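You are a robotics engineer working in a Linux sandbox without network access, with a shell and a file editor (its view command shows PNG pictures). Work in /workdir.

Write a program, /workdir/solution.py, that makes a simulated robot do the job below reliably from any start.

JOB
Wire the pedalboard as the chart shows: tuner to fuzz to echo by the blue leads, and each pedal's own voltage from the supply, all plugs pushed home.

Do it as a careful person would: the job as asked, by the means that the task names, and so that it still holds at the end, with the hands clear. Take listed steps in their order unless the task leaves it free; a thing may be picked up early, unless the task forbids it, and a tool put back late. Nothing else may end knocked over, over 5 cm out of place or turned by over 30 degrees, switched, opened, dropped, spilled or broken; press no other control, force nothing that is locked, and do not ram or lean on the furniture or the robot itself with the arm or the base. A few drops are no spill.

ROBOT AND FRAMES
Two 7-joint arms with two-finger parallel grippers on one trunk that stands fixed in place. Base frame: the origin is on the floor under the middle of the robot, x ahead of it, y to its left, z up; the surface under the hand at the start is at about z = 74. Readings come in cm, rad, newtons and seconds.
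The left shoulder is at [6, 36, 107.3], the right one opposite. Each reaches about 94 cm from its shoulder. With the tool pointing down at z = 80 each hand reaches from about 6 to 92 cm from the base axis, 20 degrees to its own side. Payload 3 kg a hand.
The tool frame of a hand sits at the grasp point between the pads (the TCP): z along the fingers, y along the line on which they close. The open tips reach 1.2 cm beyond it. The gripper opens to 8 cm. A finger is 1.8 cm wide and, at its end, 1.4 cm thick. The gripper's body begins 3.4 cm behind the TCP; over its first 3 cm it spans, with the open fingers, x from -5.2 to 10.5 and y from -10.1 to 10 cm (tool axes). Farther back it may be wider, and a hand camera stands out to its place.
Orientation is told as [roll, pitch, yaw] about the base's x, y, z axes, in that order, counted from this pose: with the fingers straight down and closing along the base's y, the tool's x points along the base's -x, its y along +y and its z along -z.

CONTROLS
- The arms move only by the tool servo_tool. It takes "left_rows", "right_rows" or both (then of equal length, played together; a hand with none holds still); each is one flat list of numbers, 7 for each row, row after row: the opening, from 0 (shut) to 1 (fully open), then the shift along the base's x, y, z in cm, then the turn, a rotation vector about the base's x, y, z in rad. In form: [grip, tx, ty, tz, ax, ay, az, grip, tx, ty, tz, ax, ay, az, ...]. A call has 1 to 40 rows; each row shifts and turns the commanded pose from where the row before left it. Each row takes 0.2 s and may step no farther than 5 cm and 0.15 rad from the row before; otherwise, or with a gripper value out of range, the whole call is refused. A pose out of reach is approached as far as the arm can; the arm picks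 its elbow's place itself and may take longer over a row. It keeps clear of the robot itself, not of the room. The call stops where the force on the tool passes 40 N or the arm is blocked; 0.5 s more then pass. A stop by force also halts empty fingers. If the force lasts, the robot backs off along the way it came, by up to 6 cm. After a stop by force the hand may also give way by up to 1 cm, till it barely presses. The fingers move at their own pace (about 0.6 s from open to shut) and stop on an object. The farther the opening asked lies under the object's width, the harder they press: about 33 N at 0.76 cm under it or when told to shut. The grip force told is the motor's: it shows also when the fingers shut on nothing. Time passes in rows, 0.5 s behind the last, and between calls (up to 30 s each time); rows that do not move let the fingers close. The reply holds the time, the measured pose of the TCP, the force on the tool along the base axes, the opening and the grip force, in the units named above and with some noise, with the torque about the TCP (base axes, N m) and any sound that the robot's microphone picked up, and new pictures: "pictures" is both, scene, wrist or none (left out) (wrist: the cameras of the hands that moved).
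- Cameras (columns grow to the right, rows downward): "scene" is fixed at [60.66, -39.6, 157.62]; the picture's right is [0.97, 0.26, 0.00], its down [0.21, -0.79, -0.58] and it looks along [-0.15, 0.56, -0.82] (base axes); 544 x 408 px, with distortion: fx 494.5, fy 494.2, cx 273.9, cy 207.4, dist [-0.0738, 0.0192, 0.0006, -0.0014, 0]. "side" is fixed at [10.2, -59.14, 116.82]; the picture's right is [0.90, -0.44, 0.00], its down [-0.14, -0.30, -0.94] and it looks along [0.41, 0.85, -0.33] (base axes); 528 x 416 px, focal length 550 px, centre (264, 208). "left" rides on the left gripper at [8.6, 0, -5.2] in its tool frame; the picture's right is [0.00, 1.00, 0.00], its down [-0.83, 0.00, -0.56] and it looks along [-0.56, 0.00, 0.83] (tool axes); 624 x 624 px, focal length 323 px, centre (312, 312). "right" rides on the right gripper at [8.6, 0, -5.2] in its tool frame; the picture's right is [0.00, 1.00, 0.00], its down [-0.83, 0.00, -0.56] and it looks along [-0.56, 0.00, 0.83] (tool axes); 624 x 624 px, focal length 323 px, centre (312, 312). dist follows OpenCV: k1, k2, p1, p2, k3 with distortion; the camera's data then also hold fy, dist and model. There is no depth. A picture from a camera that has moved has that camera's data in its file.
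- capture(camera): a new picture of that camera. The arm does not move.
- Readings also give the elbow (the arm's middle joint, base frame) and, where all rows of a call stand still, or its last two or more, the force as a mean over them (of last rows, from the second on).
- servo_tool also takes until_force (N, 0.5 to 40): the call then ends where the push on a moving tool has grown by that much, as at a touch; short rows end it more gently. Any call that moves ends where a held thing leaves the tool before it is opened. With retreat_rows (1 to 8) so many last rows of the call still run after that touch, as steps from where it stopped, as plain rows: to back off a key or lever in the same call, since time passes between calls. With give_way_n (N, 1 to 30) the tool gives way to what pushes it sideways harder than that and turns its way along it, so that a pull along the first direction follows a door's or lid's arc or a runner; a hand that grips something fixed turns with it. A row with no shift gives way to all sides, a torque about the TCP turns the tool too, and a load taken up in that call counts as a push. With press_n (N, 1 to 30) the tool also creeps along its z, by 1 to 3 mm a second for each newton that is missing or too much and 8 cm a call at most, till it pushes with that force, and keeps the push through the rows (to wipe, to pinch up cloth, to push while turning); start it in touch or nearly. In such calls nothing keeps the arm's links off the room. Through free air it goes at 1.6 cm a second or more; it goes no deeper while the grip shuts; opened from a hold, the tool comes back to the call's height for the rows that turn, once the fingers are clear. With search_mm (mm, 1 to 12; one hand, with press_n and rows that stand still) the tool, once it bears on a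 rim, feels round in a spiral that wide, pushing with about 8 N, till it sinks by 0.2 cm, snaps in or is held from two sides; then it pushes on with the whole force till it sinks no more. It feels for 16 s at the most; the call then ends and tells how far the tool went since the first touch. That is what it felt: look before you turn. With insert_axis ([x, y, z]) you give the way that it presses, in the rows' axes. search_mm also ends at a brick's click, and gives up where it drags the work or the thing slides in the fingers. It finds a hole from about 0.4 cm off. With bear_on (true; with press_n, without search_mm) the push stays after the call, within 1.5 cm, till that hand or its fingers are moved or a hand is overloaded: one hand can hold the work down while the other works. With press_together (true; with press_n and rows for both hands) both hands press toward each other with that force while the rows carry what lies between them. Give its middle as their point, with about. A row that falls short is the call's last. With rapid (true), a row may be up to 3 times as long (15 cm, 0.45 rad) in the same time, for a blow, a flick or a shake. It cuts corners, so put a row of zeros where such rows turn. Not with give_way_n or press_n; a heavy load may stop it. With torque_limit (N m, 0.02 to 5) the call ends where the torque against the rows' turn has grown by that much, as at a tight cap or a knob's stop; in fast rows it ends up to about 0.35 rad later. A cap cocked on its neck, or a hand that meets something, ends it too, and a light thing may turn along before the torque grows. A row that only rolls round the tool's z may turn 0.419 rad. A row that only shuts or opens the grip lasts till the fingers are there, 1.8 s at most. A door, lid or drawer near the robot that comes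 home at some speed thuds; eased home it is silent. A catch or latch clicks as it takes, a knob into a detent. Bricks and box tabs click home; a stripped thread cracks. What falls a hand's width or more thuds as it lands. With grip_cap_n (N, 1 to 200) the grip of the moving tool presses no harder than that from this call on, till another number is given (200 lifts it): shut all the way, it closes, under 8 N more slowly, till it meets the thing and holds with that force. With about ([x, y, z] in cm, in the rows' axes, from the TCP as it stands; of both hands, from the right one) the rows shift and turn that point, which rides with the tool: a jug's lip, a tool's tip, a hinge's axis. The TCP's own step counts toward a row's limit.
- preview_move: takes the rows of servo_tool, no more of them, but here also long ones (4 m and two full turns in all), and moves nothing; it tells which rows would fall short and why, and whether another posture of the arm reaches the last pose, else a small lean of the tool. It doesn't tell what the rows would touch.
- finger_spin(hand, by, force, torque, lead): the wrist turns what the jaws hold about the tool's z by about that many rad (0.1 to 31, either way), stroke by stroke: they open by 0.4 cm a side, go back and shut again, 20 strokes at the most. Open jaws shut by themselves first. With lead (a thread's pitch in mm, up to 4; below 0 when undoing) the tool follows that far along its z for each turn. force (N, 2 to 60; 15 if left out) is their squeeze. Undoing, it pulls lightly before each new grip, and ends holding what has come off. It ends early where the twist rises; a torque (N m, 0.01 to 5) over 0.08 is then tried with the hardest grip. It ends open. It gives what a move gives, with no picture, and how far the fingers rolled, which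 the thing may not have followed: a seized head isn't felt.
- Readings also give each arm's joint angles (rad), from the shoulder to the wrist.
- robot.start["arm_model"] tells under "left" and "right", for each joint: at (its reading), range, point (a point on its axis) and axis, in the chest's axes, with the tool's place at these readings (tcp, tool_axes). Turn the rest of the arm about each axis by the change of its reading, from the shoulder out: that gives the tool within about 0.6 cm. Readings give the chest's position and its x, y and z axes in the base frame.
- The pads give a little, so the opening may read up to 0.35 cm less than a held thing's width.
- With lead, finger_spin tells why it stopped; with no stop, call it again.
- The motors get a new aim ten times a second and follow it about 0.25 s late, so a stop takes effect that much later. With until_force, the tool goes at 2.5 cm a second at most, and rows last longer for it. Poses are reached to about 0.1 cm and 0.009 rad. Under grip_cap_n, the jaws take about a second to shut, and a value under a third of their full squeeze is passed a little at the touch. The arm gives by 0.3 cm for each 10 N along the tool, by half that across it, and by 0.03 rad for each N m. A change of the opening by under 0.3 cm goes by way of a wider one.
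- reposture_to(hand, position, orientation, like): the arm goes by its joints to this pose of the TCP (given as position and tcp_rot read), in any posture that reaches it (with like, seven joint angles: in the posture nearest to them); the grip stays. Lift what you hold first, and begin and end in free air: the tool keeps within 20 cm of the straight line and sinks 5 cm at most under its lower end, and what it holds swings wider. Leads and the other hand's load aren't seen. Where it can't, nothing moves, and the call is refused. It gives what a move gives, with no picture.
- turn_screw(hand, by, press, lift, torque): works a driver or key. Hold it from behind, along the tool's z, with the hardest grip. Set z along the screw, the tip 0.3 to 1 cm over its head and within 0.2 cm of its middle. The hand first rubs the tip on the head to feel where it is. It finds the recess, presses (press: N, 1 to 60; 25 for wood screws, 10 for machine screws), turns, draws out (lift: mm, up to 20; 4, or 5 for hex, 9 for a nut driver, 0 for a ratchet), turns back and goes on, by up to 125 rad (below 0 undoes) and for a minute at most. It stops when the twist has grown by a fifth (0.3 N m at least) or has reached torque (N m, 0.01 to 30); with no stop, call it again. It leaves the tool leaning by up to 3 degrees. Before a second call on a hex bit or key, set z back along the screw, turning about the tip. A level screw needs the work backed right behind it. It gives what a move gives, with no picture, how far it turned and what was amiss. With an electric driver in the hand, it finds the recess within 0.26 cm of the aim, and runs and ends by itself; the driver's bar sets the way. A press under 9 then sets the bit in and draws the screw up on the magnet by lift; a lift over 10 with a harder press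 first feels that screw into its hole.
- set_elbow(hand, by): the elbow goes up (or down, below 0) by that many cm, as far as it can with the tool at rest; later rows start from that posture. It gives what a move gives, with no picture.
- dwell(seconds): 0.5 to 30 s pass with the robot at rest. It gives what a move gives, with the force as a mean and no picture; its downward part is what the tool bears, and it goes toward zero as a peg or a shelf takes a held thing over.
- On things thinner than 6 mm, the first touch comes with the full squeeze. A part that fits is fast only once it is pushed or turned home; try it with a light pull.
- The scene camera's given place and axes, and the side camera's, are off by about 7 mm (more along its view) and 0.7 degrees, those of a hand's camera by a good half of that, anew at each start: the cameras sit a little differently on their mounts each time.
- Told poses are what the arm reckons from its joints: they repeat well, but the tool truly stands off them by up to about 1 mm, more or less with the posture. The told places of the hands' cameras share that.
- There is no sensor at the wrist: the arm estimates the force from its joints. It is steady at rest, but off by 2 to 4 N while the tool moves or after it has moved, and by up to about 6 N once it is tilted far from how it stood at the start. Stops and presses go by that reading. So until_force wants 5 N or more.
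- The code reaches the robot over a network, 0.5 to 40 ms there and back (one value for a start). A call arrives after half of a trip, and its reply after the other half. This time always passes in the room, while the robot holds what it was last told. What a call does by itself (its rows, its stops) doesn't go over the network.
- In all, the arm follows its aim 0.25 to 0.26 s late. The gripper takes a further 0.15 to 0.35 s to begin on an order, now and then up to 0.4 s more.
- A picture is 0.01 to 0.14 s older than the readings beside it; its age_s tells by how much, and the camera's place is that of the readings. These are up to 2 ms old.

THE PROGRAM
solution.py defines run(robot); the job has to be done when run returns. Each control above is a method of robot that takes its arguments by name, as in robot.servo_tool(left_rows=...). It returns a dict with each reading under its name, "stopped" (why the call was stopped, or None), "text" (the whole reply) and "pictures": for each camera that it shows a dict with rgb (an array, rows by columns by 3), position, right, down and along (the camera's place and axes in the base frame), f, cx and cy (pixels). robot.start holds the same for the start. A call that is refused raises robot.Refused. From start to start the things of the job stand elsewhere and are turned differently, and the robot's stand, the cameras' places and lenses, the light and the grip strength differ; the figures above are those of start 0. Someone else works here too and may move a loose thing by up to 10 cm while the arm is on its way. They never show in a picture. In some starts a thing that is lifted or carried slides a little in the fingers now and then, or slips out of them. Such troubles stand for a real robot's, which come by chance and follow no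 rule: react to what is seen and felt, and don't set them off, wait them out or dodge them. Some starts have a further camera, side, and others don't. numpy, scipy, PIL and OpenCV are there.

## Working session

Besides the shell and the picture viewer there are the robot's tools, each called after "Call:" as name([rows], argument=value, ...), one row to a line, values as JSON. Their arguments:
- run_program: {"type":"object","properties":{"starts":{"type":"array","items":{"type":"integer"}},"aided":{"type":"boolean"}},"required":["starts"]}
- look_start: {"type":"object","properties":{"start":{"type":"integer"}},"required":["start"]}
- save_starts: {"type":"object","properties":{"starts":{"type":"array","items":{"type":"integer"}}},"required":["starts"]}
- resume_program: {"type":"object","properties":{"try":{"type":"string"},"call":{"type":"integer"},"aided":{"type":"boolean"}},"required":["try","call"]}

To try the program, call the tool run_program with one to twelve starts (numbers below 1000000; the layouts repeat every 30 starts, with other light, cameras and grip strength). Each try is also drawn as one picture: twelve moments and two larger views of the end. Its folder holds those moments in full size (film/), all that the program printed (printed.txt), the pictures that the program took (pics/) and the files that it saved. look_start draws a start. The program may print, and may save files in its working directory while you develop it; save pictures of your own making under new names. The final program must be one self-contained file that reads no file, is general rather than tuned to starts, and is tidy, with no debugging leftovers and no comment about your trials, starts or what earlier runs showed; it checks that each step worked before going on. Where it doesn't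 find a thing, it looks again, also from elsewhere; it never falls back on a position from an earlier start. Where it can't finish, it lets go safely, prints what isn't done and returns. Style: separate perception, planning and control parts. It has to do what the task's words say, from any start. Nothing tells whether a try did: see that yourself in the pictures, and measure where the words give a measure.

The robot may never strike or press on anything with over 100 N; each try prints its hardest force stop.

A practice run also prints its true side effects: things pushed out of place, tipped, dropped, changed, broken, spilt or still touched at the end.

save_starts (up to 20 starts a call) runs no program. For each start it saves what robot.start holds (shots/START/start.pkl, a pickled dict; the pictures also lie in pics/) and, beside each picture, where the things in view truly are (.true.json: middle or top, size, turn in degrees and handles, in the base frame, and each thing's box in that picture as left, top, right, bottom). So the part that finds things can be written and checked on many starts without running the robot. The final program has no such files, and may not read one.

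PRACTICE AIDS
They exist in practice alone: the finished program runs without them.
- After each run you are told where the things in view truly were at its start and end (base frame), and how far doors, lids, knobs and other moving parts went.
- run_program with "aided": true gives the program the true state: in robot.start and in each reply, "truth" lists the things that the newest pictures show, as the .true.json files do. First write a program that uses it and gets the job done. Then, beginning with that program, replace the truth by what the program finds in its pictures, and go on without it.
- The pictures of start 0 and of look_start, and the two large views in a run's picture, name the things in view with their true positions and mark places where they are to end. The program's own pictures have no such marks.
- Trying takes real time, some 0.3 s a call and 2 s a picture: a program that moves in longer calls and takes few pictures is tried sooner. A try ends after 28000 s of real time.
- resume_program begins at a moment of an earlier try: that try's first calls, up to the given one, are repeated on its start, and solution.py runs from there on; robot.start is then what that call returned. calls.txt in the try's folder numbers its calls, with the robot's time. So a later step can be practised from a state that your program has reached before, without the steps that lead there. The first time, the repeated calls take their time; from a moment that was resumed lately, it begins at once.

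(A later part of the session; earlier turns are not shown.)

View /workdir/tmp/a.png

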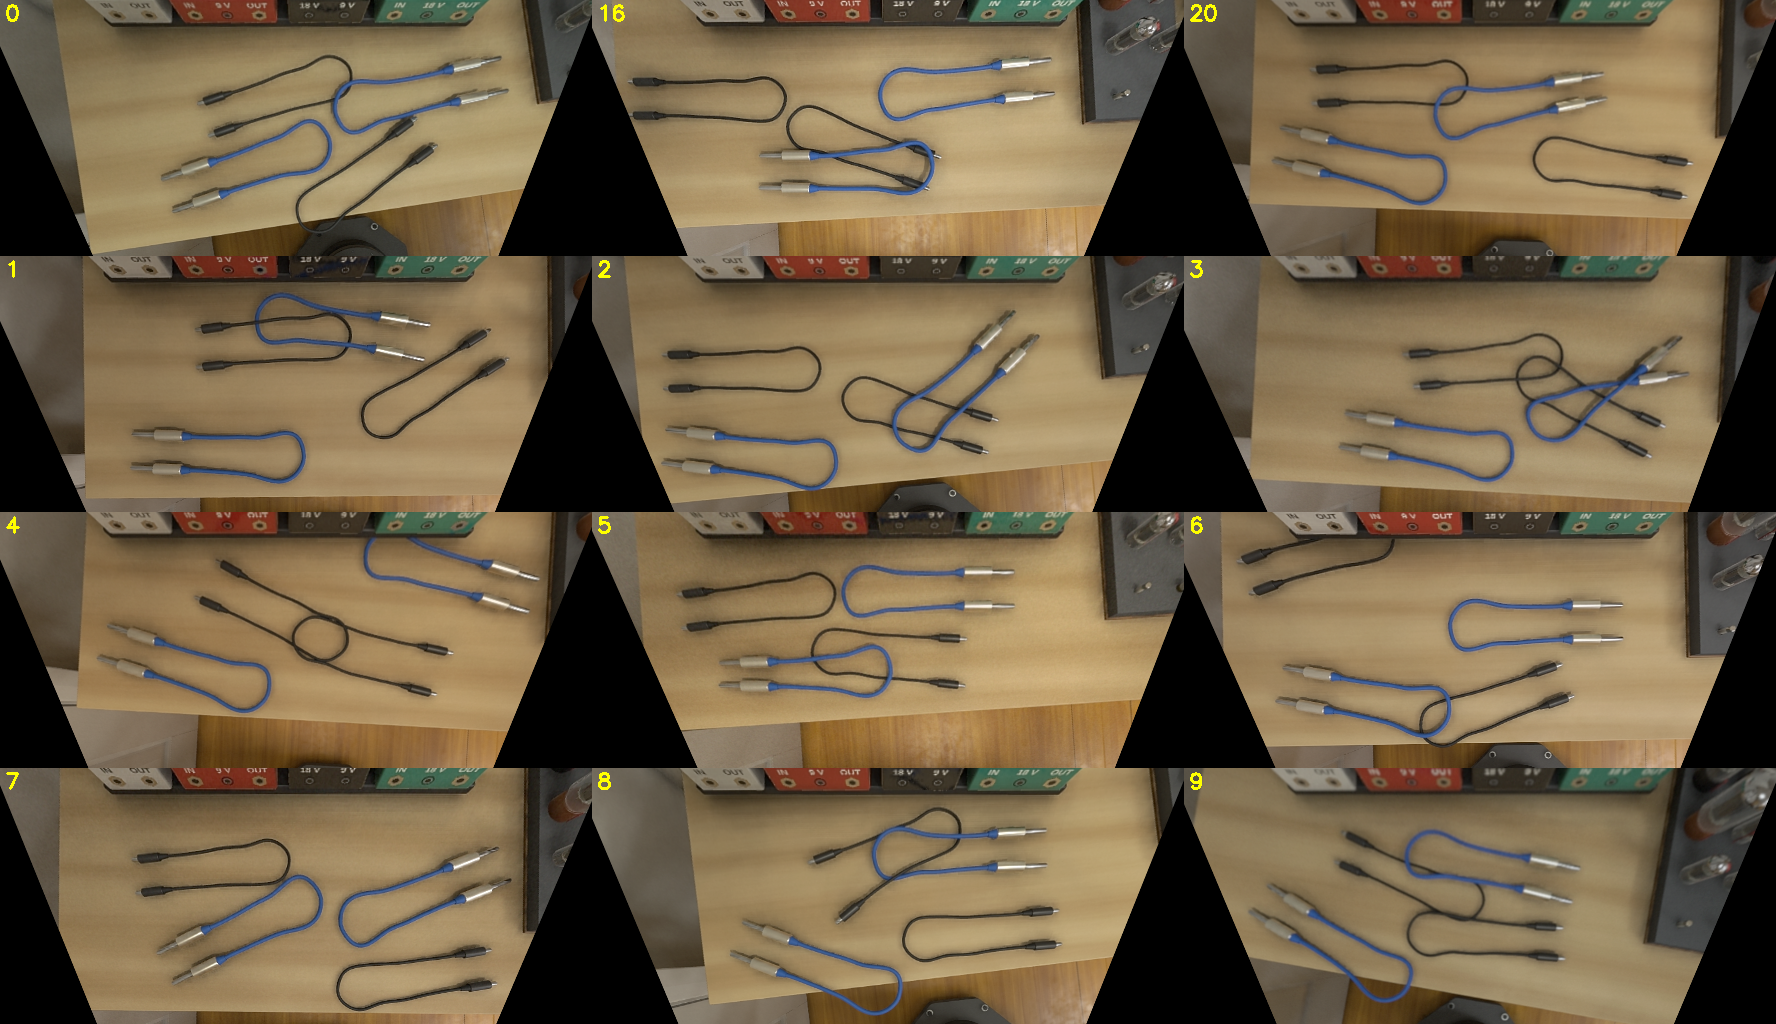

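```bash
cd /workdir && wc -l src/*.py && cat src/a_facts.py src/b_board.py
```

```text
  131 src/a_facts.py
  163 src/b_board.py
  287 src/c_table.py
  114 src/d_outline.py
   87 src/e_kinematics.py
  146 src/f_grasp.py
  105 src/f_moves.py
  148 src/f_outlook.py
   85 src/g_arm.py
  358 src/h_job.py
 1624 total
"""Wire the pedalboard: two blue patch leads and two black power leads.

Lengths are in cm and angles in rad, in the robot's base frame unless said otherwise.
"""
from dataclasses import dataclass, replace
from functools import cache, cached_property
from itertools import product

import cv2
import numpy as np
from scipy.optimize import least_squares
from scipy.spatial import cKDTree
from scipy.spatial.transform import Rotation

# ======================================================================================
# What is known beforehand: the chart and the sizes of the things and of the hand
# ======================================================================================

TABLE = 74.0
UP = np.array([0.0, 0.0, 1.0])


@dataclass(frozen=True)
class Kind:
    """A type of lead. Places along the plug count from its middle toward its tip."""
    name: str
    boot: float           # where the cord enters the boot
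    body: tuple           # rear and front end of the body
    tip: float
    radius: float         # of the body
    shaft_radius: float
    cord_radius: float
    hold: float           # where the fingers take the body
    seated: float         # how far its middle stays outside the socket
    push: float           # the force that surely sends it home
    rests: float          # once the other plug is in, it lies so far from the board,
    drift: float          # so far beyond where the lead was let down,
    splay: float          # and turned so much for each cm between the two


PATCH = Kind("blue", -3.75, (-2.8, 0.7), 3.7, 0.7, 0.32, 0.275, -1.25, 0.55, 19.0, 11.0, 6.5, 0.07)
POWER = Kind("black", -2.28, (-1.27, 1.3), 2.2, 0.525, 0.275, 0.19, -0.45, 1.2, 15.0, 7.0, 1.3, 0.035)
CORD_LENGTH = 33.0


@dataclass(frozen=True)
class Socket:
    name: str
    kind: Kind
    side: float           # to the left of the board's middle


SOCKETS = {socket.name: socket for socket in (
    Socket("tuner in", PATCH, 19.2), Socket("tuner out", PATCH, 15.6),
    Socket("fuzz in", PATCH, 10.4), Socket("fuzz 9 V", POWER, 6.8), Socket("fuzz out", PATCH, 3.2),
    Socket("supply 18 V", POWER, -2.4), Socket("supply 9 V", POWER, -6.4),
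    Socket("echo in", PATCH, -12.0), Socket("echo 18 V", POWER, -15.6), Socket("echo out", PATCH, -19.2))}

# Each wire of the chart: its left and its right socket.
CHART = [(SOCKETS[left], SOCKETS[right]) for left, right in (
    ("fuzz out", "echo in"), ("fuzz 9 V", "supply 9 V"),
    ("supply 18 V", "echo 18 V"), ("tuner out", "fuzz in"))]

SOCKET_HEIGHT = TABLE + 3.95
PEDAL_BOTTOM, PEDAL_TOP, KNOB_TOP = TABLE + 2.5, TABLE + 6.5, TABLE + 8.2
PEDAL_HALF_WIDTH, PEDAL_DEPTH = 5.4, 10.7
FUZZ_SIDE, ECHO_SIDE = 6.8, -15.6
BOARD_HALF_WIDTH, BOARD_DEPTH = 22.2, 13.0

FINGER_REACH = 1.27       # beyond the TCP
FINGER_WIDTH, FINGER_THICKNESS = 1.8, 1.43
FULL_OPENING = 8.0


def heading(angle):
    return np.array([np.cos(angle), np.sin(angle), 0.0])


def wrap(angle):
    return (angle + np.pi) % (2 * np.pi) - np.pi


@dataclass(frozen=True, eq=False)
class Pose:
    """A pose of the TCP: fingers down, facing `yaw`, their tips leaning forward by `tilt`."""
    position: np.ndarray
    yaw: float
    tilt: float = 0.0

    @cached_property
    def axes(self):
        return Rotation.from_euler("yz", [-self.tilt, self.yaw]).as_matrix() * [-1, 1, -1]

    def shifted(self, shift):
        return replace(self, position=self.position + shift)

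    def at_height(self, z):
        return self.shifted((z - self.position[2]) * UP)

    def toward(self, other, share):
        return Pose(self.position + share * (other.position - self.position),
                    self.yaw + share * (other.yaw - self.yaw),
                    self.tilt + share * (other.tilt - self.tilt))


@dataclass(frozen=True, eq=False)
class Board:
    """The pedalboard: the middle of its row of sockets, and the way that plugs go in."""
    origin: np.ndarray
    yaw: float

    def point(self, side, out, z):
        """The place `side` to the left of the middle and `out` in front of the sockets."""
        side, out, z = (part[..., None] for part in np.broadcast_arrays(side, out, z))
        return (self.origin * [1, 1, 0] + side * heading(self.yaw + np.pi / 2)
                - out * heading(self.yaw) + z * UP)

    def local(self, points):
        """The side and out of these places."""
        offset = points - self.origin
        return offset @ heading(self.yaw + np.pi / 2), -offset @ heading(self.yaw)

    def mouth(self, socket):
        return self.point(socket.side, 0.0, self.origin[2])

    def moved(self, change):
        return Board(self.origin + change[:3], self.yaw + change[3])


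class Trouble(Exception):
    """A step did not work; the message tells which."""
# ======================================================================================
# Perception: cameras and the board
# ======================================================================================

class View:
    """A picture and the place of its camera, corrected by how the camera sits on its mount."""

    def __init__(self, picture, mount=(0,) * 6, opening=None):
        self.picture, self.opening = picture, opening
        self.rgb = picture["rgb"]
        told = Rotation.from_matrix(np.array([picture[axis] for axis in ("right", "down", "along")]).T)
        self.position = np.array(picture["position"]) + told.apply(mount[:3])
        self.axes = (told * Rotation.from_rotvec(mount[3:])).as_matrix()
        self.focal = np.array([picture["f"], picture.get("fy", picture["f"])])
        self.centre = np.array([picture["cx"], picture["cy"]]) - 0.5
        self.distortion = np.array(picture.get("dist", [0.0] * 5))

    def with_mount(self, mount):
        return View(self.picture, mount, self.opening)

    def project(self, points):
        """The pixels of these places; far outside the picture for what lies behind the camera."""
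        seen = (points - self.position) @ self.axes
        flat = np.clip(seen[..., :2] / np.maximum(seen[..., 2:], 1e-3), -1.5, 1.5)
        radial = (flat ** 2).sum(-1, keepdims=True)
        k1, k2 = self.distortion[:2]
        return flat * (1 + k1 * radial + k2 * radial ** 2) * self.focal + self.centre

    def on_level(self, pixels, z):
        """Where the rays of these pixels meet the height z."""
        lens = np.array([[self.focal[0], 0, self.centre[0]], [0, self.focal[1], self.centre[1]], [0, 0, 1]])
        flat = cv2.undistortPoints(np.float64(pixels).reshape(-1, 1, 2), lens, self.distortion)[:, 0]
        rays = np.c_[flat, np.ones(len(flat))] @ self.axes.T
        return self.position + rays * (z - self.position[2]) / np.minimum(rays[:, 2:], -1e-3)

    def cast(self, points, z):
        """The places at the height z that these places hide."""
        rays = points - self.position
        return self.position + rays * (z - self.position[2]) / rays[..., 2:]

    def sample(self, image, points):
        return cv2.remap(image, np.float32(self.project(points)), None, cv2.INTER_LINEAR)

    def shows(self, points):
        """Whether these places lie in the picture and are not hidden by the camera's own hand."""
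        column, row = np.moveaxis(self.project(points), -1, 0)
        height, width = self.rgb.shape[:2]
        inside = (column > 1) & (column < width - 2) & (row > 1) & (row < height - 2)
        if self.opening is None:
            return inside
        across, down = (column - self.centre[0]) / self.focal[0], (row - self.centre[1]) / self.focal[1]
        between_fingers = (abs(across) < self.opening / 23 - 0.015) & (down < 0.79)
        return inside & ((down < 0.26) | between_fingers)


def pedal_colours(view):
    """Masks of the fuzz's red and of the echo's green."""
    red, green, blue = np.moveaxis(cv2.GaussianBlur(np.float32(view.rgb), (0, 0), 1) + 4, -1, 0)
    return ((red > 2.3 * green) & (red > 2 * blue) & (blue > 0.5 * green),
            (green > 1.5 * red) & (green > blue))


def search_board(views):
    """The board's rough pose, from a red and a green square at their distance; or None."""
    cell = 0.5
    xs, ys = np.arange(15, 120, cell), np.arange(-60, 75, cell)
    level = np.stack(np.broadcast_arrays(xs[:, None], ys, PEDAL_TOP), -1)
    red, green = np.sum([[view.sample(np.float32(mask), level) for mask in pedal_colours(view)]
                         for view in views], 0)
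    offsets = np.arange(-56, 57) * cell
    offsets = np.stack(np.broadcast_arrays(offsets[:, None], offsets, 0.0), -1)
    best_score, best = 0.25, None
    for yaw in np.radians(np.arange(-45, 46, 3)):
        side, out = Board(np.zeros(3), yaw).local(offsets)
        score = 1.0
        for colour, middle in ((red, FUZZ_SIDE), (green, ECHO_SIDE)):
            outside = outside_pedal(side - middle, out)
            square = np.float32(1.5 * (outside < 0) - 0.5 * (outside < 3))
            match = cv2.filter2D(colour, -1, square, borderType=cv2.BORDER_CONSTANT)
            score = score * np.sqrt(np.maximum(match, 0) / (outside < 0).sum())
        i, j = np.unravel_index(score.argmax(), score.shape)
        if score[i, j] > best_score:
            best_score, best = score[i, j], Board(np.array([xs[i], ys[j], SOCKET_HEIGHT]), yaw)
    return best and fit_pedals(views, best)


def outside_pedal(side, out):
    return np.maximum(abs(side) - PEDAL_HALF_WIDTH, abs(out + PEDAL_DEPTH / 2) - PEDAL_DEPTH / 2)


def fit_pedals(views, board):
    """Move the board till the rays of the red and green pixels pass through their pedals."""
    bundles = []
    for view in views:
        for mask, middle in zip(pedal_colours(view), (FUZZ_SIDE, ECHO_SIDE)):
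            pixels = np.argwhere(mask)[::3, ::-1]
            if len(pixels):
                rays = np.array([view.on_level(pixels, z) for z in np.linspace(PEDAL_BOTTOM, PEDAL_TOP, 7)])
                side, out = board.local(rays)
                bundles.append((rays[:, outside_pedal(side - middle, out).min(0) < 3.0], middle))

    def misses(change):
        moved = board.moved([*change[:2], 0, change[2] / 15])
        places = [(moved.local(rays), middle) for rays, middle in bundles]
        return np.concatenate([np.maximum(outside_pedal(side - middle, out).min(0) + 0.3, 0)
                               for (side, out), middle in places])

    change = least_squares(misses, np.zeros(3), loss="soft_l1", f_scale=0.5, max_nfev=30).x
    return board.moved([*change[:2], 0, change[2] / 15])


def spot_socket(view, board, socket, reach):
    """The pixel of an empty socket's mouth, within `reach` of where it should be; or None."""
    scale, half = 25, 15
    steps = np.arange(-half - int(reach * scale), half + int(reach * scale) + 1) / scale
    patch = board.point(socket.side + steps, 0.0, board.origin[2] + steps[:, None])
    sight = view.position - board.mouth(socket)
    facing = -sight @ heading(board.yaw) / np.linalg.norm(sight)
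    if facing < 0.35 or not view.shows(patch[half:-half, half:-half]).all():
        return None
    rho = np.hypot(*np.mgrid[-half:half + 1, -half:half + 1]) / scale
    pixel = np.linalg.norm(sight) / view.focal[0]
    shape = np.float32(rho > 0.36 if socket.kind is PATCH else abs(rho - 0.36) < 0.05)
    shape = cv2.GaussianBlur(shape, (0, 0), 0.6 * pixel * scale, sigmaY=0.6 * pixel * scale / facing)
    match = cv2.matchTemplate(view.sample(np.float32(view.rgb.min(-1)), patch), shape,
                              cv2.TM_CCOEFF_NORMED)
    _, quality, _, (j, i) = cv2.minMaxLoc(match)
    if quality < 0.55 or min(i, j) == 0 or max(i, j) == len(match) - 1:
        return None
    side = steps[half + j] + peak_offset(match[i, j - 1:j + 2]) / scale
    rise = steps[half + i] + peak_offset(match[i - 1:i + 2, j]) / scale
    return view.project(board.point(socket.side + side, 0.0, board.origin[2] + rise))


def peak_offset(three):
    return 0.5 * (three[0] - three[2]) / min(three[0] - 2 * three[1] + three[2], -1e-9)


def fit_sockets(views, board, sockets, mount, board_doubt, mount_doubt, reach):
    """Fit the board's pose and the camera's mount to the sockets that the views show.

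    Returns both, and the sockets that agree with the fit.
    """
    doubt = np.r_[board_doubt, mount_doubt]
    change, agreeing = np.zeros(10), []
    for window in (reach, 0.4):
        sightings = [(k, socket, spot_socket(view.with_mount(mount + change[4:]), board.moved(change), socket, window))
                     for k, view in enumerate(views) for socket in sockets]
        sightings = [sighting for sighting in sightings if sighting[2] is not None]
        if not sightings:
            return board, mount, []

        def errors(scaled):
            moved = board.moved(scaled * doubt)
            mounted = [view.with_mount(mount + (scaled * doubt)[4:]) for view in views]
            return np.concatenate([mounted[k].project(moved.mouth(socket)) - pixel
                                   for k, socket, pixel in sightings] + [0.7 * scaled])

        fit = least_squares(errors, np.zeros(10), loss="soft_l1", f_scale=1.0)
        change = fit.x * doubt
        off = np.hypot(*fit.fun[:-10].reshape(-1, 2).T)
        agreeing = [socket for (_, socket, _), error in zip(sightings, off) if error < 3.0]
    return board.moved(change), mount + change[4:], agreeing
```

```bash
cd /workdir && cat src/c_table.py src/d_outline.py
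```

```text
# ======================================================================================
# Perception: the table and the leads on it
# ======================================================================================

@dataclass(frozen=True, eq=False)
class Grid:
    """Cells over the table: rows along x, columns along y."""
    corner: np.ndarray
    shape: tuple
    per_cm: float

    @classmethod
    def around(cls, points, margin, per_cm):
        low, high = points.min(0)[:2] - margin, points.max(0)[:2] + margin
        return cls(low, tuple(np.int32((high - low) * per_cm)), per_cm)

    def places(self, z):
        flat = np.moveaxis(np.indices(self.shape), 0, -1) / self.per_cm + self.corner
        return np.dstack([flat, np.full(self.shape, z)])

    def at(self, layer, points, outside=0):
        """The layer's values at these places."""
        row, column = (np.int32((points[..., k] - self.corner[k]) * self.per_cm + 0.5) for k in (0, 1))
        inside = (row >= 0) & (row < self.shape[0]) & (column >= 0) & (column < self.shape[1])
        return np.where(inside, layer[row * inside, column * inside], outside)

    def disc(self, radius):
        size = 2 * int(round(radius * self.per_cm)) + 1
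        return cv2.getStructuringElement(cv2.MORPH_ELLIPSE, (size, size))

    def distance_to(self, mask):
        return cv2.distanceTransform(np.uint8(~mask), cv2.DIST_L2, 5) / self.per_cm


def tint(rgb):
    """Blue and green over red, as logarithms: alike in light and in shade."""
    logs = np.log(np.float32(rgb) + 4)
    return logs[..., [2, 1]] - logs[..., :1]


class Ground:
    """What one view shows at the level of the table, as layers from 0 to 1 on a grid."""
    LEVEL = TABLE + 0.6

    def __init__(self, view, board, grid):
        self.view, self.grid, self.places = view, grid, grid.places(self.LEVEL)
        side, out = board.local(self.places)
        self.seen = view.shows(self.places) & ((out > 0.8) | (abs(side) > BOARD_HALF_WIDTH + 0.8))
        rgb = view.sample(view.rgb, self.places)
        middle = self.seen & (abs(side) < 30) & (out > 3) & (out < 17)
        wood = np.median(rgb[middle if middle.any() else self.seen], 0)
        rgb[~self.seen] = wood
        backdrop = cv2.medianBlur(rgb, 2 * int(2.2 * grid.per_cm) + 1)
        off_colour = (tint(backdrop) - tint(wood)) / [0.2, 0.08]
        self.wooden = (self.seen & (np.hypot(off_colour[..., 0], off_colour[..., 1]) < 1)
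                       & (backdrop[..., 0] > 0.42 * wood[0]))

        rgb = cv2.GaussianBlur(np.float32(rgb), (0, 0), 0.7)
        level = np.float32(backdrop[..., 1]) + 4
        self.blue = np.clip((rgb[..., 2] - rgb[..., 0]) / level / 0.4, 0, 1)
        self.black = np.clip((0.8 - rgb.max(-1) / (backdrop.max(-1) + 1.0)) / 0.45, 0, 1) * (1 - self.blue)
        self.grey = np.clip((tint(rgb) - tint(backdrop))[..., 0] / 0.22, 0, 1) * (1 - self.blue)
        self.solid = np.maximum.reduce([self.blue, self.grey, np.clip(2 * self.black - 0.8, 0, 1)])

    def cord(self, kind):
        return self.blue if kind is PATCH else self.black


class Room:
    """The table's front and left edge, and the other things that stand on it."""

    def __init__(self, views, board):
        self.grid = Grid.around(board.point([-48, 48, -48, 48], [-14, -14, 40, 40], 0), 0, 4)
        grounds = [Ground(view, board, self.grid) for view in views]
        seen, wooden = (np.any([getattr(ground, name) for ground in grounds], 0) for name in ("seen", "wooden"))
        places = self.grid.places(TABLE)
        x, y = places[:, 0, 0], places[0, :, 1]
        side, out = board.local(places)
        share = np.where(seen, wooden - 0.5, 0.0)
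        self.front = x[np.cumsum((share * (abs(side) < 20) * (out > 2)).sum(1)).argmin()]
        self.left = y[np.cumsum((share * (side > 0) * (out > 2))[x > self.front].sum(0)).argmax()]
        other = ~wooden & (self.to_edge(places) > 1.0) & (abs(side) > BOARD_HALF_WIDTH + np.where(out > 3, -3, 3))
        other &= seen | (side < 0)
        other = cv2.morphologyEx(np.uint8(other), cv2.MORPH_OPEN, self.grid.disc(1.5))
        self.tall = cv2.morphologyEx(other, cv2.MORPH_CLOSE, self.grid.disc(4.0)) > 0
        self.tall_distance = self.grid.distance_to(self.tall)

    def to_edge(self, points):
        return np.minimum(points[..., 0] - self.front, self.left - points[..., 1])

    def to_tall(self, points):
        return self.grid.at(self.tall_distance, points)


@dataclass(frozen=True, eq=False)
class Plug:
    """A plug that lies level."""
    kind: Kind
    middle: np.ndarray
    yaw: float
    quality: float = 1.0

    def point(self, along):
        return self.middle + np.asarray(along)[..., None] * heading(self.yaw)

    def gap(self, points):
        """How far these places lie outside the plug, as seen from above."""
        kind, offset = self.kind, points - self.middle
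        along, across = offset @ heading(self.yaw), abs(offset @ heading(self.yaw + np.pi / 2))
        return np.minimum(np.maximum.reduce([across - kind.radius, kind.body[0] - along, along - kind.body[1]]),
                          np.maximum.reduce([across - kind.shaft_radius, kind.boot - along, along - kind.tip]))

    def overlaps(self, other):
        return self.gap(other.middle) < 0.3

    def same_as(self, other, within=1.5):
        return (self.kind is other.kind and np.linalg.norm((self.middle - other.middle)[:2]) < within
                and abs(wrap(self.yaw - other.yaw)) < 0.5)


def strip(start, end, offsets):
    return np.array(list(product(np.arange(start, end + 0.01, 0.2), offsets)))


# How a plug looks from above: a layer, its weight, and the places (along, across) to average it over.
LOOKS = {
    PATCH: [("blue", 0.2, strip(-4.9, -3.7, [0])), ("blue", 0.3, strip(-3.35, -2.95, [-0.3, 0, 0.3])),
            ("grey", 0.3, strip(-2.4, 0.4, [-0.55, 0, 0.55])), ("grey", 0.2, strip(1.0, 3.4, [-0.15, 0.15])),
            ("blue", -0.3, strip(-2.5, -1.7, [-0.3, 0.3])), ("solid", -0.3, strip(-2.4, 0.4, [-1.05, 1.05])),
            ("solid", -0.3, strip(1.3, 3.5, [-0.7, 0.7]))],
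    POWER: [("black", 0.2, strip(-3.6, -1.4, [0])), ("black", 0.45, strip(-1.1, 1.1, [-0.38, 0, 0.38])),
            ("grey", 0.25, strip(-1.1, 1.1, [-0.4, 0.4])), ("grey", 0.1, strip(1.5, 1.9, [0])),
            ("black", -0.3, strip(-1.1, 1.1, [-0.9, 0.9])), ("black", -0.3, strip(-3.5, -2.3, [-0.55, 0.55])),
            ("black", -0.45, strip(1.8, 3.2, [-0.3, 0, 0.3]))],
}
LIKELY_PLUG, CLEAR_PLUG = 0.58, 0.72
MOST_FLAWS = 12.0


def plug_quality(ground, kind, middles, yaws):
    """How well plugs at these middles (n, 2) and yaws (n) match the picture."""
    ahead = np.stack([np.cos(yaws), np.sin(yaws)], -1)[:, None]
    left = ahead[..., ::-1] * [-1, 1]
    return sum(weight * ground.grid.at(getattr(ground, layer), middles[:, None] + places[:, :1] * ahead
                                       + places[:, 1:] * left).mean(-1)
               for layer, weight, places in LOOKS[kind])


def refine_plug(ground, kind, middle, yaw):
    near = np.r_[middle[:2], yaw] + list(product(*[np.arange(-0.3, 0.31, 0.1)] * 2, np.arange(-0.1, 0.11, 0.025)))
    quality = plug_quality(ground, kind, near[:, :2], near[:, 2])
    x, y, yaw = near[quality > quality.max() - 0.02].mean(0)
    return Plug(kind, np.array([x, y, TABLE + kind.radius]), wrap(yaw), quality.max())


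def find_plugs(ground, room, kind, least):
    """What looks like a plug of this kind on the table, the clearest first; both ways round where in doubt."""
    anchor = -3.15 if kind is PATCH else 0.0
    thick = cv2.blur(ground.cord(kind), (7, 7)) > 0.72
    seeds = ground.places[::2, ::2, :2][thick[::2, ::2]]
    seeds = seeds[(room.to_edge(seeds) > -1.0) & (room.to_tall(seeds) > 0.5)]
    yaws = np.tile(np.radians(np.arange(0, 360, 10)), len(seeds))
    anchors = np.repeat(seeds, 36, 0)
    middles = anchors - anchor * np.c_[np.cos(yaws), np.sin(yaws)]
    quality = plug_quality(ground, kind, middles, yaws)
    found = []
    while len(quality) and quality.max() > least - 0.12:
        best = quality.argmax()
        found.append(refine_plug(ground, kind, middles[best], yaws[best]))
        quality[(found[-1].gap(np.c_[anchors, 0 * yaws]) < 0.3) | (np.hypot(*(anchors - anchors[best]).T) < 0.3)] = -1
    found.sort(key=lambda plug: -plug.quality)
    plugs = []
    for k, plug in enumerate(found[:8]):
        if plug.quality > least and not any(better.overlaps(plug) for better in found[:k]):
            flipped = refine_plug(ground, kind, plug.middle, plug.yaw + np.pi)
            plugs += [plug, flipped] if kind is POWER and flipped.quality > plug.quality - 0.16 else [plug]
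    return plugs


def follow_cord(ground, plug, ends):
    """Follow the cord from a plug, to each of the plugs `ends`.

    Returns for each of them, and last for an open end, the best way's flaws and its places.
    """
    step, turns, width = 0.6, np.linspace(-0.39, 0.39, 13), 250
    along_cord = cv2.GaussianBlur(ground.cord(plug.kind), (0, 0), 0.08 * ground.grid.per_cm)
    support = np.maximum.reduce([np.minimum(1.15 * along_cord, 1), 0.65 * ground.blue, 0.45 * ~ground.seen])
    ways = plug.point([[plug.kind.boot]])[..., :2]
    angles, bends, flaws = np.array([plug.yaw + np.pi]), np.zeros(1), np.zeros(1)
    found = [(np.inf, None)] * (len(ends) + 1)
    for length in np.arange(step, CORD_LENGTH + 5, step):
        parent, turn = np.repeat(np.arange(len(ways)), len(turns)), np.tile(turns, len(ways))
        angles = angles[parent] + turn
        heads = ways[parent, -1] + step * np.c_[np.cos(angles), np.sin(angles)]
        flaws = (flaws[parent] + step * (1 - ground.grid.at(support, heads, 0.45))
                 + 2.0 * (turn - bends[parent]) ** 2 + 0.7 * turn ** 2)
        order = flaws.argsort()
        cells = np.int64(np.c_[heads[order] / 0.2, angles[order] / 0.15]) @ [1 << 32, 1 << 16, 1]
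        keep = order[np.sort(np.unique(cells, return_index=True)[1])[:width]]
        ways = np.concatenate([ways[parent[keep]], heads[keep, None]], 1)
        angles, bends, flaws = angles[keep], turn[keep], flaws[keep]
        if length < CORD_LENGTH:
            found[-1] = (flaws[0], ways[0])
        for k, end in enumerate(ends):
            total = (flaws + 2 * np.hypot(*(ways[:, -1] - end.point(end.kind.boot)[:2]).T)
                     + 4 * (1 - np.cos(angles - end.yaw)) + max(abs(length - CORD_LENGTH) - 2, 0))
            found[k] = min(found[k], (total.min(), ways[total.argmin()]), key=lambda way: way[0])
    return found


@dataclass(frozen=True, eq=False)
class Lead:
    """A lead as seen: its loose plugs, and its cord from the first of them on."""
    plugs: tuple
    cord: np.ndarray

    @property
    def kind(self):
        return self.plugs[0].kind

    @cached_property
    def turning(self):
        steps = np.diff(self.cord, axis=0)
        return wrap(np.diff(np.arctan2(steps[:, 1], steps[:, 0]))).sum()

    def bend(self, plug):
        """1 if the cord bends round to the left of this plug, else -1."""
        return 1 if (self.turning < 0) == (plug is self.plugs[0]) else -1

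    @cached_property
    def spine(self):
        plugs = [plug.point(np.linspace(self.kind.boot, self.kind.tip, 9))[:, :2] for plug in self.plugs]
        return cKDTree(np.concatenate([self.cord, *plugs]))

    def distance_to(self, points):
        return self.spine.query(points[..., :2])[0]


def seated_plug(board, socket):
    """A plug that is home in this socket."""
    return Plug(socket.kind, board.point(socket.side, socket.kind.seated, board.origin[2]), board.yaw)


def find_loose_leads(ground, plugs):
    """Pair plugs of one kind by their cords. A clear plug without a partner stands for a lead too."""
    ways = {plug: follow_cord(ground, plug, plugs) for plug in plugs}
    links = sorted(((ways[first][k], first, second) for first in plugs for k, second in enumerate(plugs)
                    if not first.overlaps(second)),
                   key=lambda link: link[0][0] - 10 * (link[1].quality + link[2].quality))
    leads, left = [], list(plugs)
    for (flaws, cord), first, second in links:
        if flaws < MOST_FLAWS and first in left and second in left:
            leads.append(Lead((first, second), cord))
            left = [plug for plug in left if not (first.overlaps(plug) or second.overlaps(plug))]
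    return leads + [Lead((plug,), ways[plug][-1][1]) for plug in left if plug.quality > CLEAR_PLUG]


def find_other_end(ground, plugs, seated, strangers):
    """The lead that hangs on the plug `seated`, or None if its loose plug is not among `plugs`.

    `strangers` are the plugs of the other loose lead of this kind as last seen; None if there is no such lead.
    """
    kind = seated.kind
    boot = ground.view.cast(seated.point(kind.boot), ground.LEVEL)
    anchor = replace(seated, middle=boot - kind.boot * heading(seated.yaw))
    ways = {plug: follow_cord(ground, plug, plugs + [anchor]) for plug in plugs}

    def doubt(own):
        rest = [ways[first][k][0] for first in plugs for k, second in enumerate(plugs)
                if not first.overlaps(second) and not (own and (own.overlaps(first) or own.overlaps(second)))]
        other_lead = 0.0 if strangers is None else min(rest + [MOST_FLAWS])
        if own is None:
            return other_lead + MOST_FLAWS + (3.0 if strangers is None else -3.0)
        nearest = min([np.linalg.norm(own.middle - plug.middle) for plug in strangers or []], default=np.inf)
        return (other_lead + min(ways[own][-2][0], MOST_FLAWS) + np.interp(nearest, [1.0, 4.0], [8.0, 0.0])
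                + 25 * max(CLEAR_PLUG - own.quality, 0) - own.quality - 5.0 * (other_lead < MOST_FLAWS / 2 and strangers is not None))

    plug = min([*plugs, None], key=doubt)
    return plug and Lead((plug,), ways[plug][-2][1])


def lies_under(ground, lead, other):
    """Whether the cord of `lead` passes under `other`, a lead of the other colour."""
    blue, black = (lead, other) if lead.kind is PATCH else (other, lead)
    cord = np.concatenate(np.linspace(blue.cord[:-1], blue.cord[1:], 5))
    crossing = cord[black.distance_to(cord) < 0.45]
    return len(crossing) > 0 and (np.percentile(ground.grid.at(ground.blue, crossing), 25) > 0.5) == (lead is black)
# ======================================================================================
# Perception: a plug's exact place, from its outline
# ======================================================================================

def outline_of(*curves):
    """Short strokes along curves on a plug, each given by its two ends and its count of strokes.

    A place on a plug is (along, radius, round); round is 0 toward the eye and 1 or -1 at the sides.
    """
    strokes = [np.array(start) + np.outer([share - 0.01, share + 0.01], np.subtract(end, start))
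               for start, end, count in curves for share in (np.arange(count) + 0.5) / count]
    return np.concatenate([strokes, np.multiply(strokes, [1, 1, -1])])


def flank(rear, rear_radius, front, front_radius, count):
    return (rear, rear_radius, 1), (front, front_radius, 1), count


def rim(along, radius, count, start=0.0, end=0.9):
    return (along, radius, start), (along, radius, end), count


OUTLINES = {
    PATCH: outline_of(flank(-3.75, 0.335, -2.8, 0.545, 8), flank(1.9, 0.32, 3.5, 0.32, 6),
                      rim(-3.75, 0.335, 2), rim(-3.75, 0.335, 2, start=1.0, end=1.4), rim(-2.8, 0.545, 7, end=1.05),
                      rim(-2.72, 0.7, 3, start=0.6, end=1.3), rim(0.63, 0.7, 5, start=0.2), rim(3.55, 0.32, 4)),
    POWER: outline_of(flank(-2.28, 0.278, -1.27, 0.375, 6), flank(-1.2, 0.525, 1.2, 0.525, 4),
                      rim(-1.22, 0.525, 5, start=1.0, end=1.5), rim(-1.22, 0.525, 2),
                      rim(-2.28, 0.278, 2, start=1.05, end=1.5), rim(1.25, 0.525, 6), rim(2.08, 0.265, 3)),
}


def edge_map(rgb):
    """For each pixel the squares and the product of its slopes, scaled by the strongest edge nearby."""
    smooth = cv2.GaussianBlur(np.sqrt(np.float32(rgb) + 2), (0, 0), 0.9)
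    across, down = (cv2.Sobel(smooth, -1, *order, scale=1 / 8) for order in ((1, 0), (0, 1)))
    tensor = np.dstack([(across * across).sum(-1), (across * down).sum(-1), (down * down).sum(-1)])
    return tensor / (cv2.dilate(tensor[..., 0] + tensor[..., 2], np.ones((5, 5))) + 0.04)[..., None]


def outline_match(view, edges, kind, middles, axes):
    """How well the edges run along the outlines of plugs with these middles and axes."""
    toward = view.position - middles
    toward -= (toward * axes).sum(-1, keepdims=True) * axes
    distance = np.linalg.norm(toward, axis=-1)[:, None, None]
    frames = np.stack([axes, toward / distance[:, 0], np.cross(axes, toward) / distance[:, 0]], 1)
    along, radius, round_ = np.moveaxis(OUTLINES[kind], -1, 0)
    angle = round_ * np.arccos(np.minimum(radius / distance, 1))
    local = np.stack(np.broadcast_arrays(along, radius * np.cos(angle), radius * np.sin(angle)), -1)
    pixels = view.project(middles[:, None, None] + local @ frames[:, None])
    x, y = np.moveaxis(pixels[:, :, 1] - pixels[:, :, 0], -1, 0)
    xx, xy, yy = np.moveaxis(cv2.remap(edges, np.float32(pixels[:, :, 0]), None, cv2.INTER_LINEAR), -1, 0)
    crossing = (xx * y * y - 2 * xy * x * y + yy * x * x) / (x * x + y * y + 1e-12)
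    return (1.4 * crossing - 0.4 * (xx + yy)).mean(-1)


def fit_outline(view, kind, middle, axis, shifts, turns):
    """Fit a plug that may be off by about each of these shifts and of these changes of its axis.

    Many guesses climb side by side while the edges sharpen. Returns the middle, the axis and how well it shows.
    """
    moves = np.array([[*shift, 0, 0, 0] for shift in shifts] + [[0, 0, 0, *turn] for turn in turns])
    edges, random = edge_map(view.rgb), np.random.default_rng(0)
    tries = random.normal(size=(1, 9 ** len(moves), len(moves)))
    for blur, keep in ((2.0, 200), (1.6, 150), (1.3, 100), (1.0, 60), (0.8, 30), (0.6, 15), (0.5, 6), (0.5, 1)):
        middles, axes = np.split(np.r_[middle, axis] + tries.reshape(-1, len(moves)) @ moves, 2, axis=1)
        axes = axes / np.linalg.norm(axes, axis=1, keepdims=True)
        match = outline_match(view, cv2.GaussianBlur(edges, (0, 0), blur), kind, middles, axes)
        score = match.reshape(tries.shape[:2]) - 0.004 * (tries ** 2).sum(-1)
        best = score.argmax(0) * tries.shape[1] + np.arange(tries.shape[1])
        best = best[np.argsort(-score.ravel()[best])[:keep]]
        elite = tries.reshape(-1, len(moves))[best]
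        count = max(12, 1200 // keep)
        first, second = elite[random.integers(len(elite), size=(2, count, len(elite)))]
        steps = blur * (0.12 * random.normal(size=(count, len(elite), 1)) * (first - second)
                        + 0.06 * random.normal(size=first.shape))
        tries = np.r_[elite[None], elite + steps]
    return middles[best[0]], axes[best[0]], match[best[0]]


@dataclass(frozen=True, eq=False)
class Hold:
    """How a plug sits in the hand: its middle in the tool's axes, and the hand's tilt that levels it."""
    kind: Kind
    middle: np.ndarray
    tilt: float

    @classmethod
    def of(cls, plug, pose):
        """What comes of shutting the fingers on this plug at this pose."""
        ahead = (plug.middle - pose.position) @ heading(plug.yaw)
        offset = ahead * heading(pose.yaw) + (plug.middle - pose.position) * UP
        return cls(plug.kind, offset @ pose.axes, pose.tilt)

    def pose_for(self, plug):
        """The hand's pose that brings the held plug to the place of `plug`."""
        pose = Pose(plug.middle, plug.yaw, self.tilt)
        return pose.shifted(-pose.axes @ self.middle)


def measure_hold(view, pose, expected):
    """How the plug sits in the hand at `pose`, and how well it shows."""
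    ahead, left, up = Rotation.from_euler("yz", [expected.tilt - pose.tilt, pose.yaw]).as_matrix().T
    middle, axis, match = fit_outline(view, expected.kind, pose.position + pose.axes @ expected.middle, ahead,
                                      [0.9 * ahead, 0.3 * up, 0.07 * left], [0.1 * up])
    return Hold(expected.kind, (middle - pose.position) @ pose.axes, pose.tilt - np.arcsin(axis[2])), match


def measure_seat(view, seated):
    """How far the plug in a socket stands out beyond `seated`, and how well it shows."""
    ahead = heading(seated.yaw)
    middle, _, match = fit_outline(view, seated.kind, seated.middle, ahead,
                                   [0.4 * seated.kind.tip * ahead, 0.06 * np.cross(UP, ahead)], [])
    return (seated.middle - middle) @ ahead, match
```

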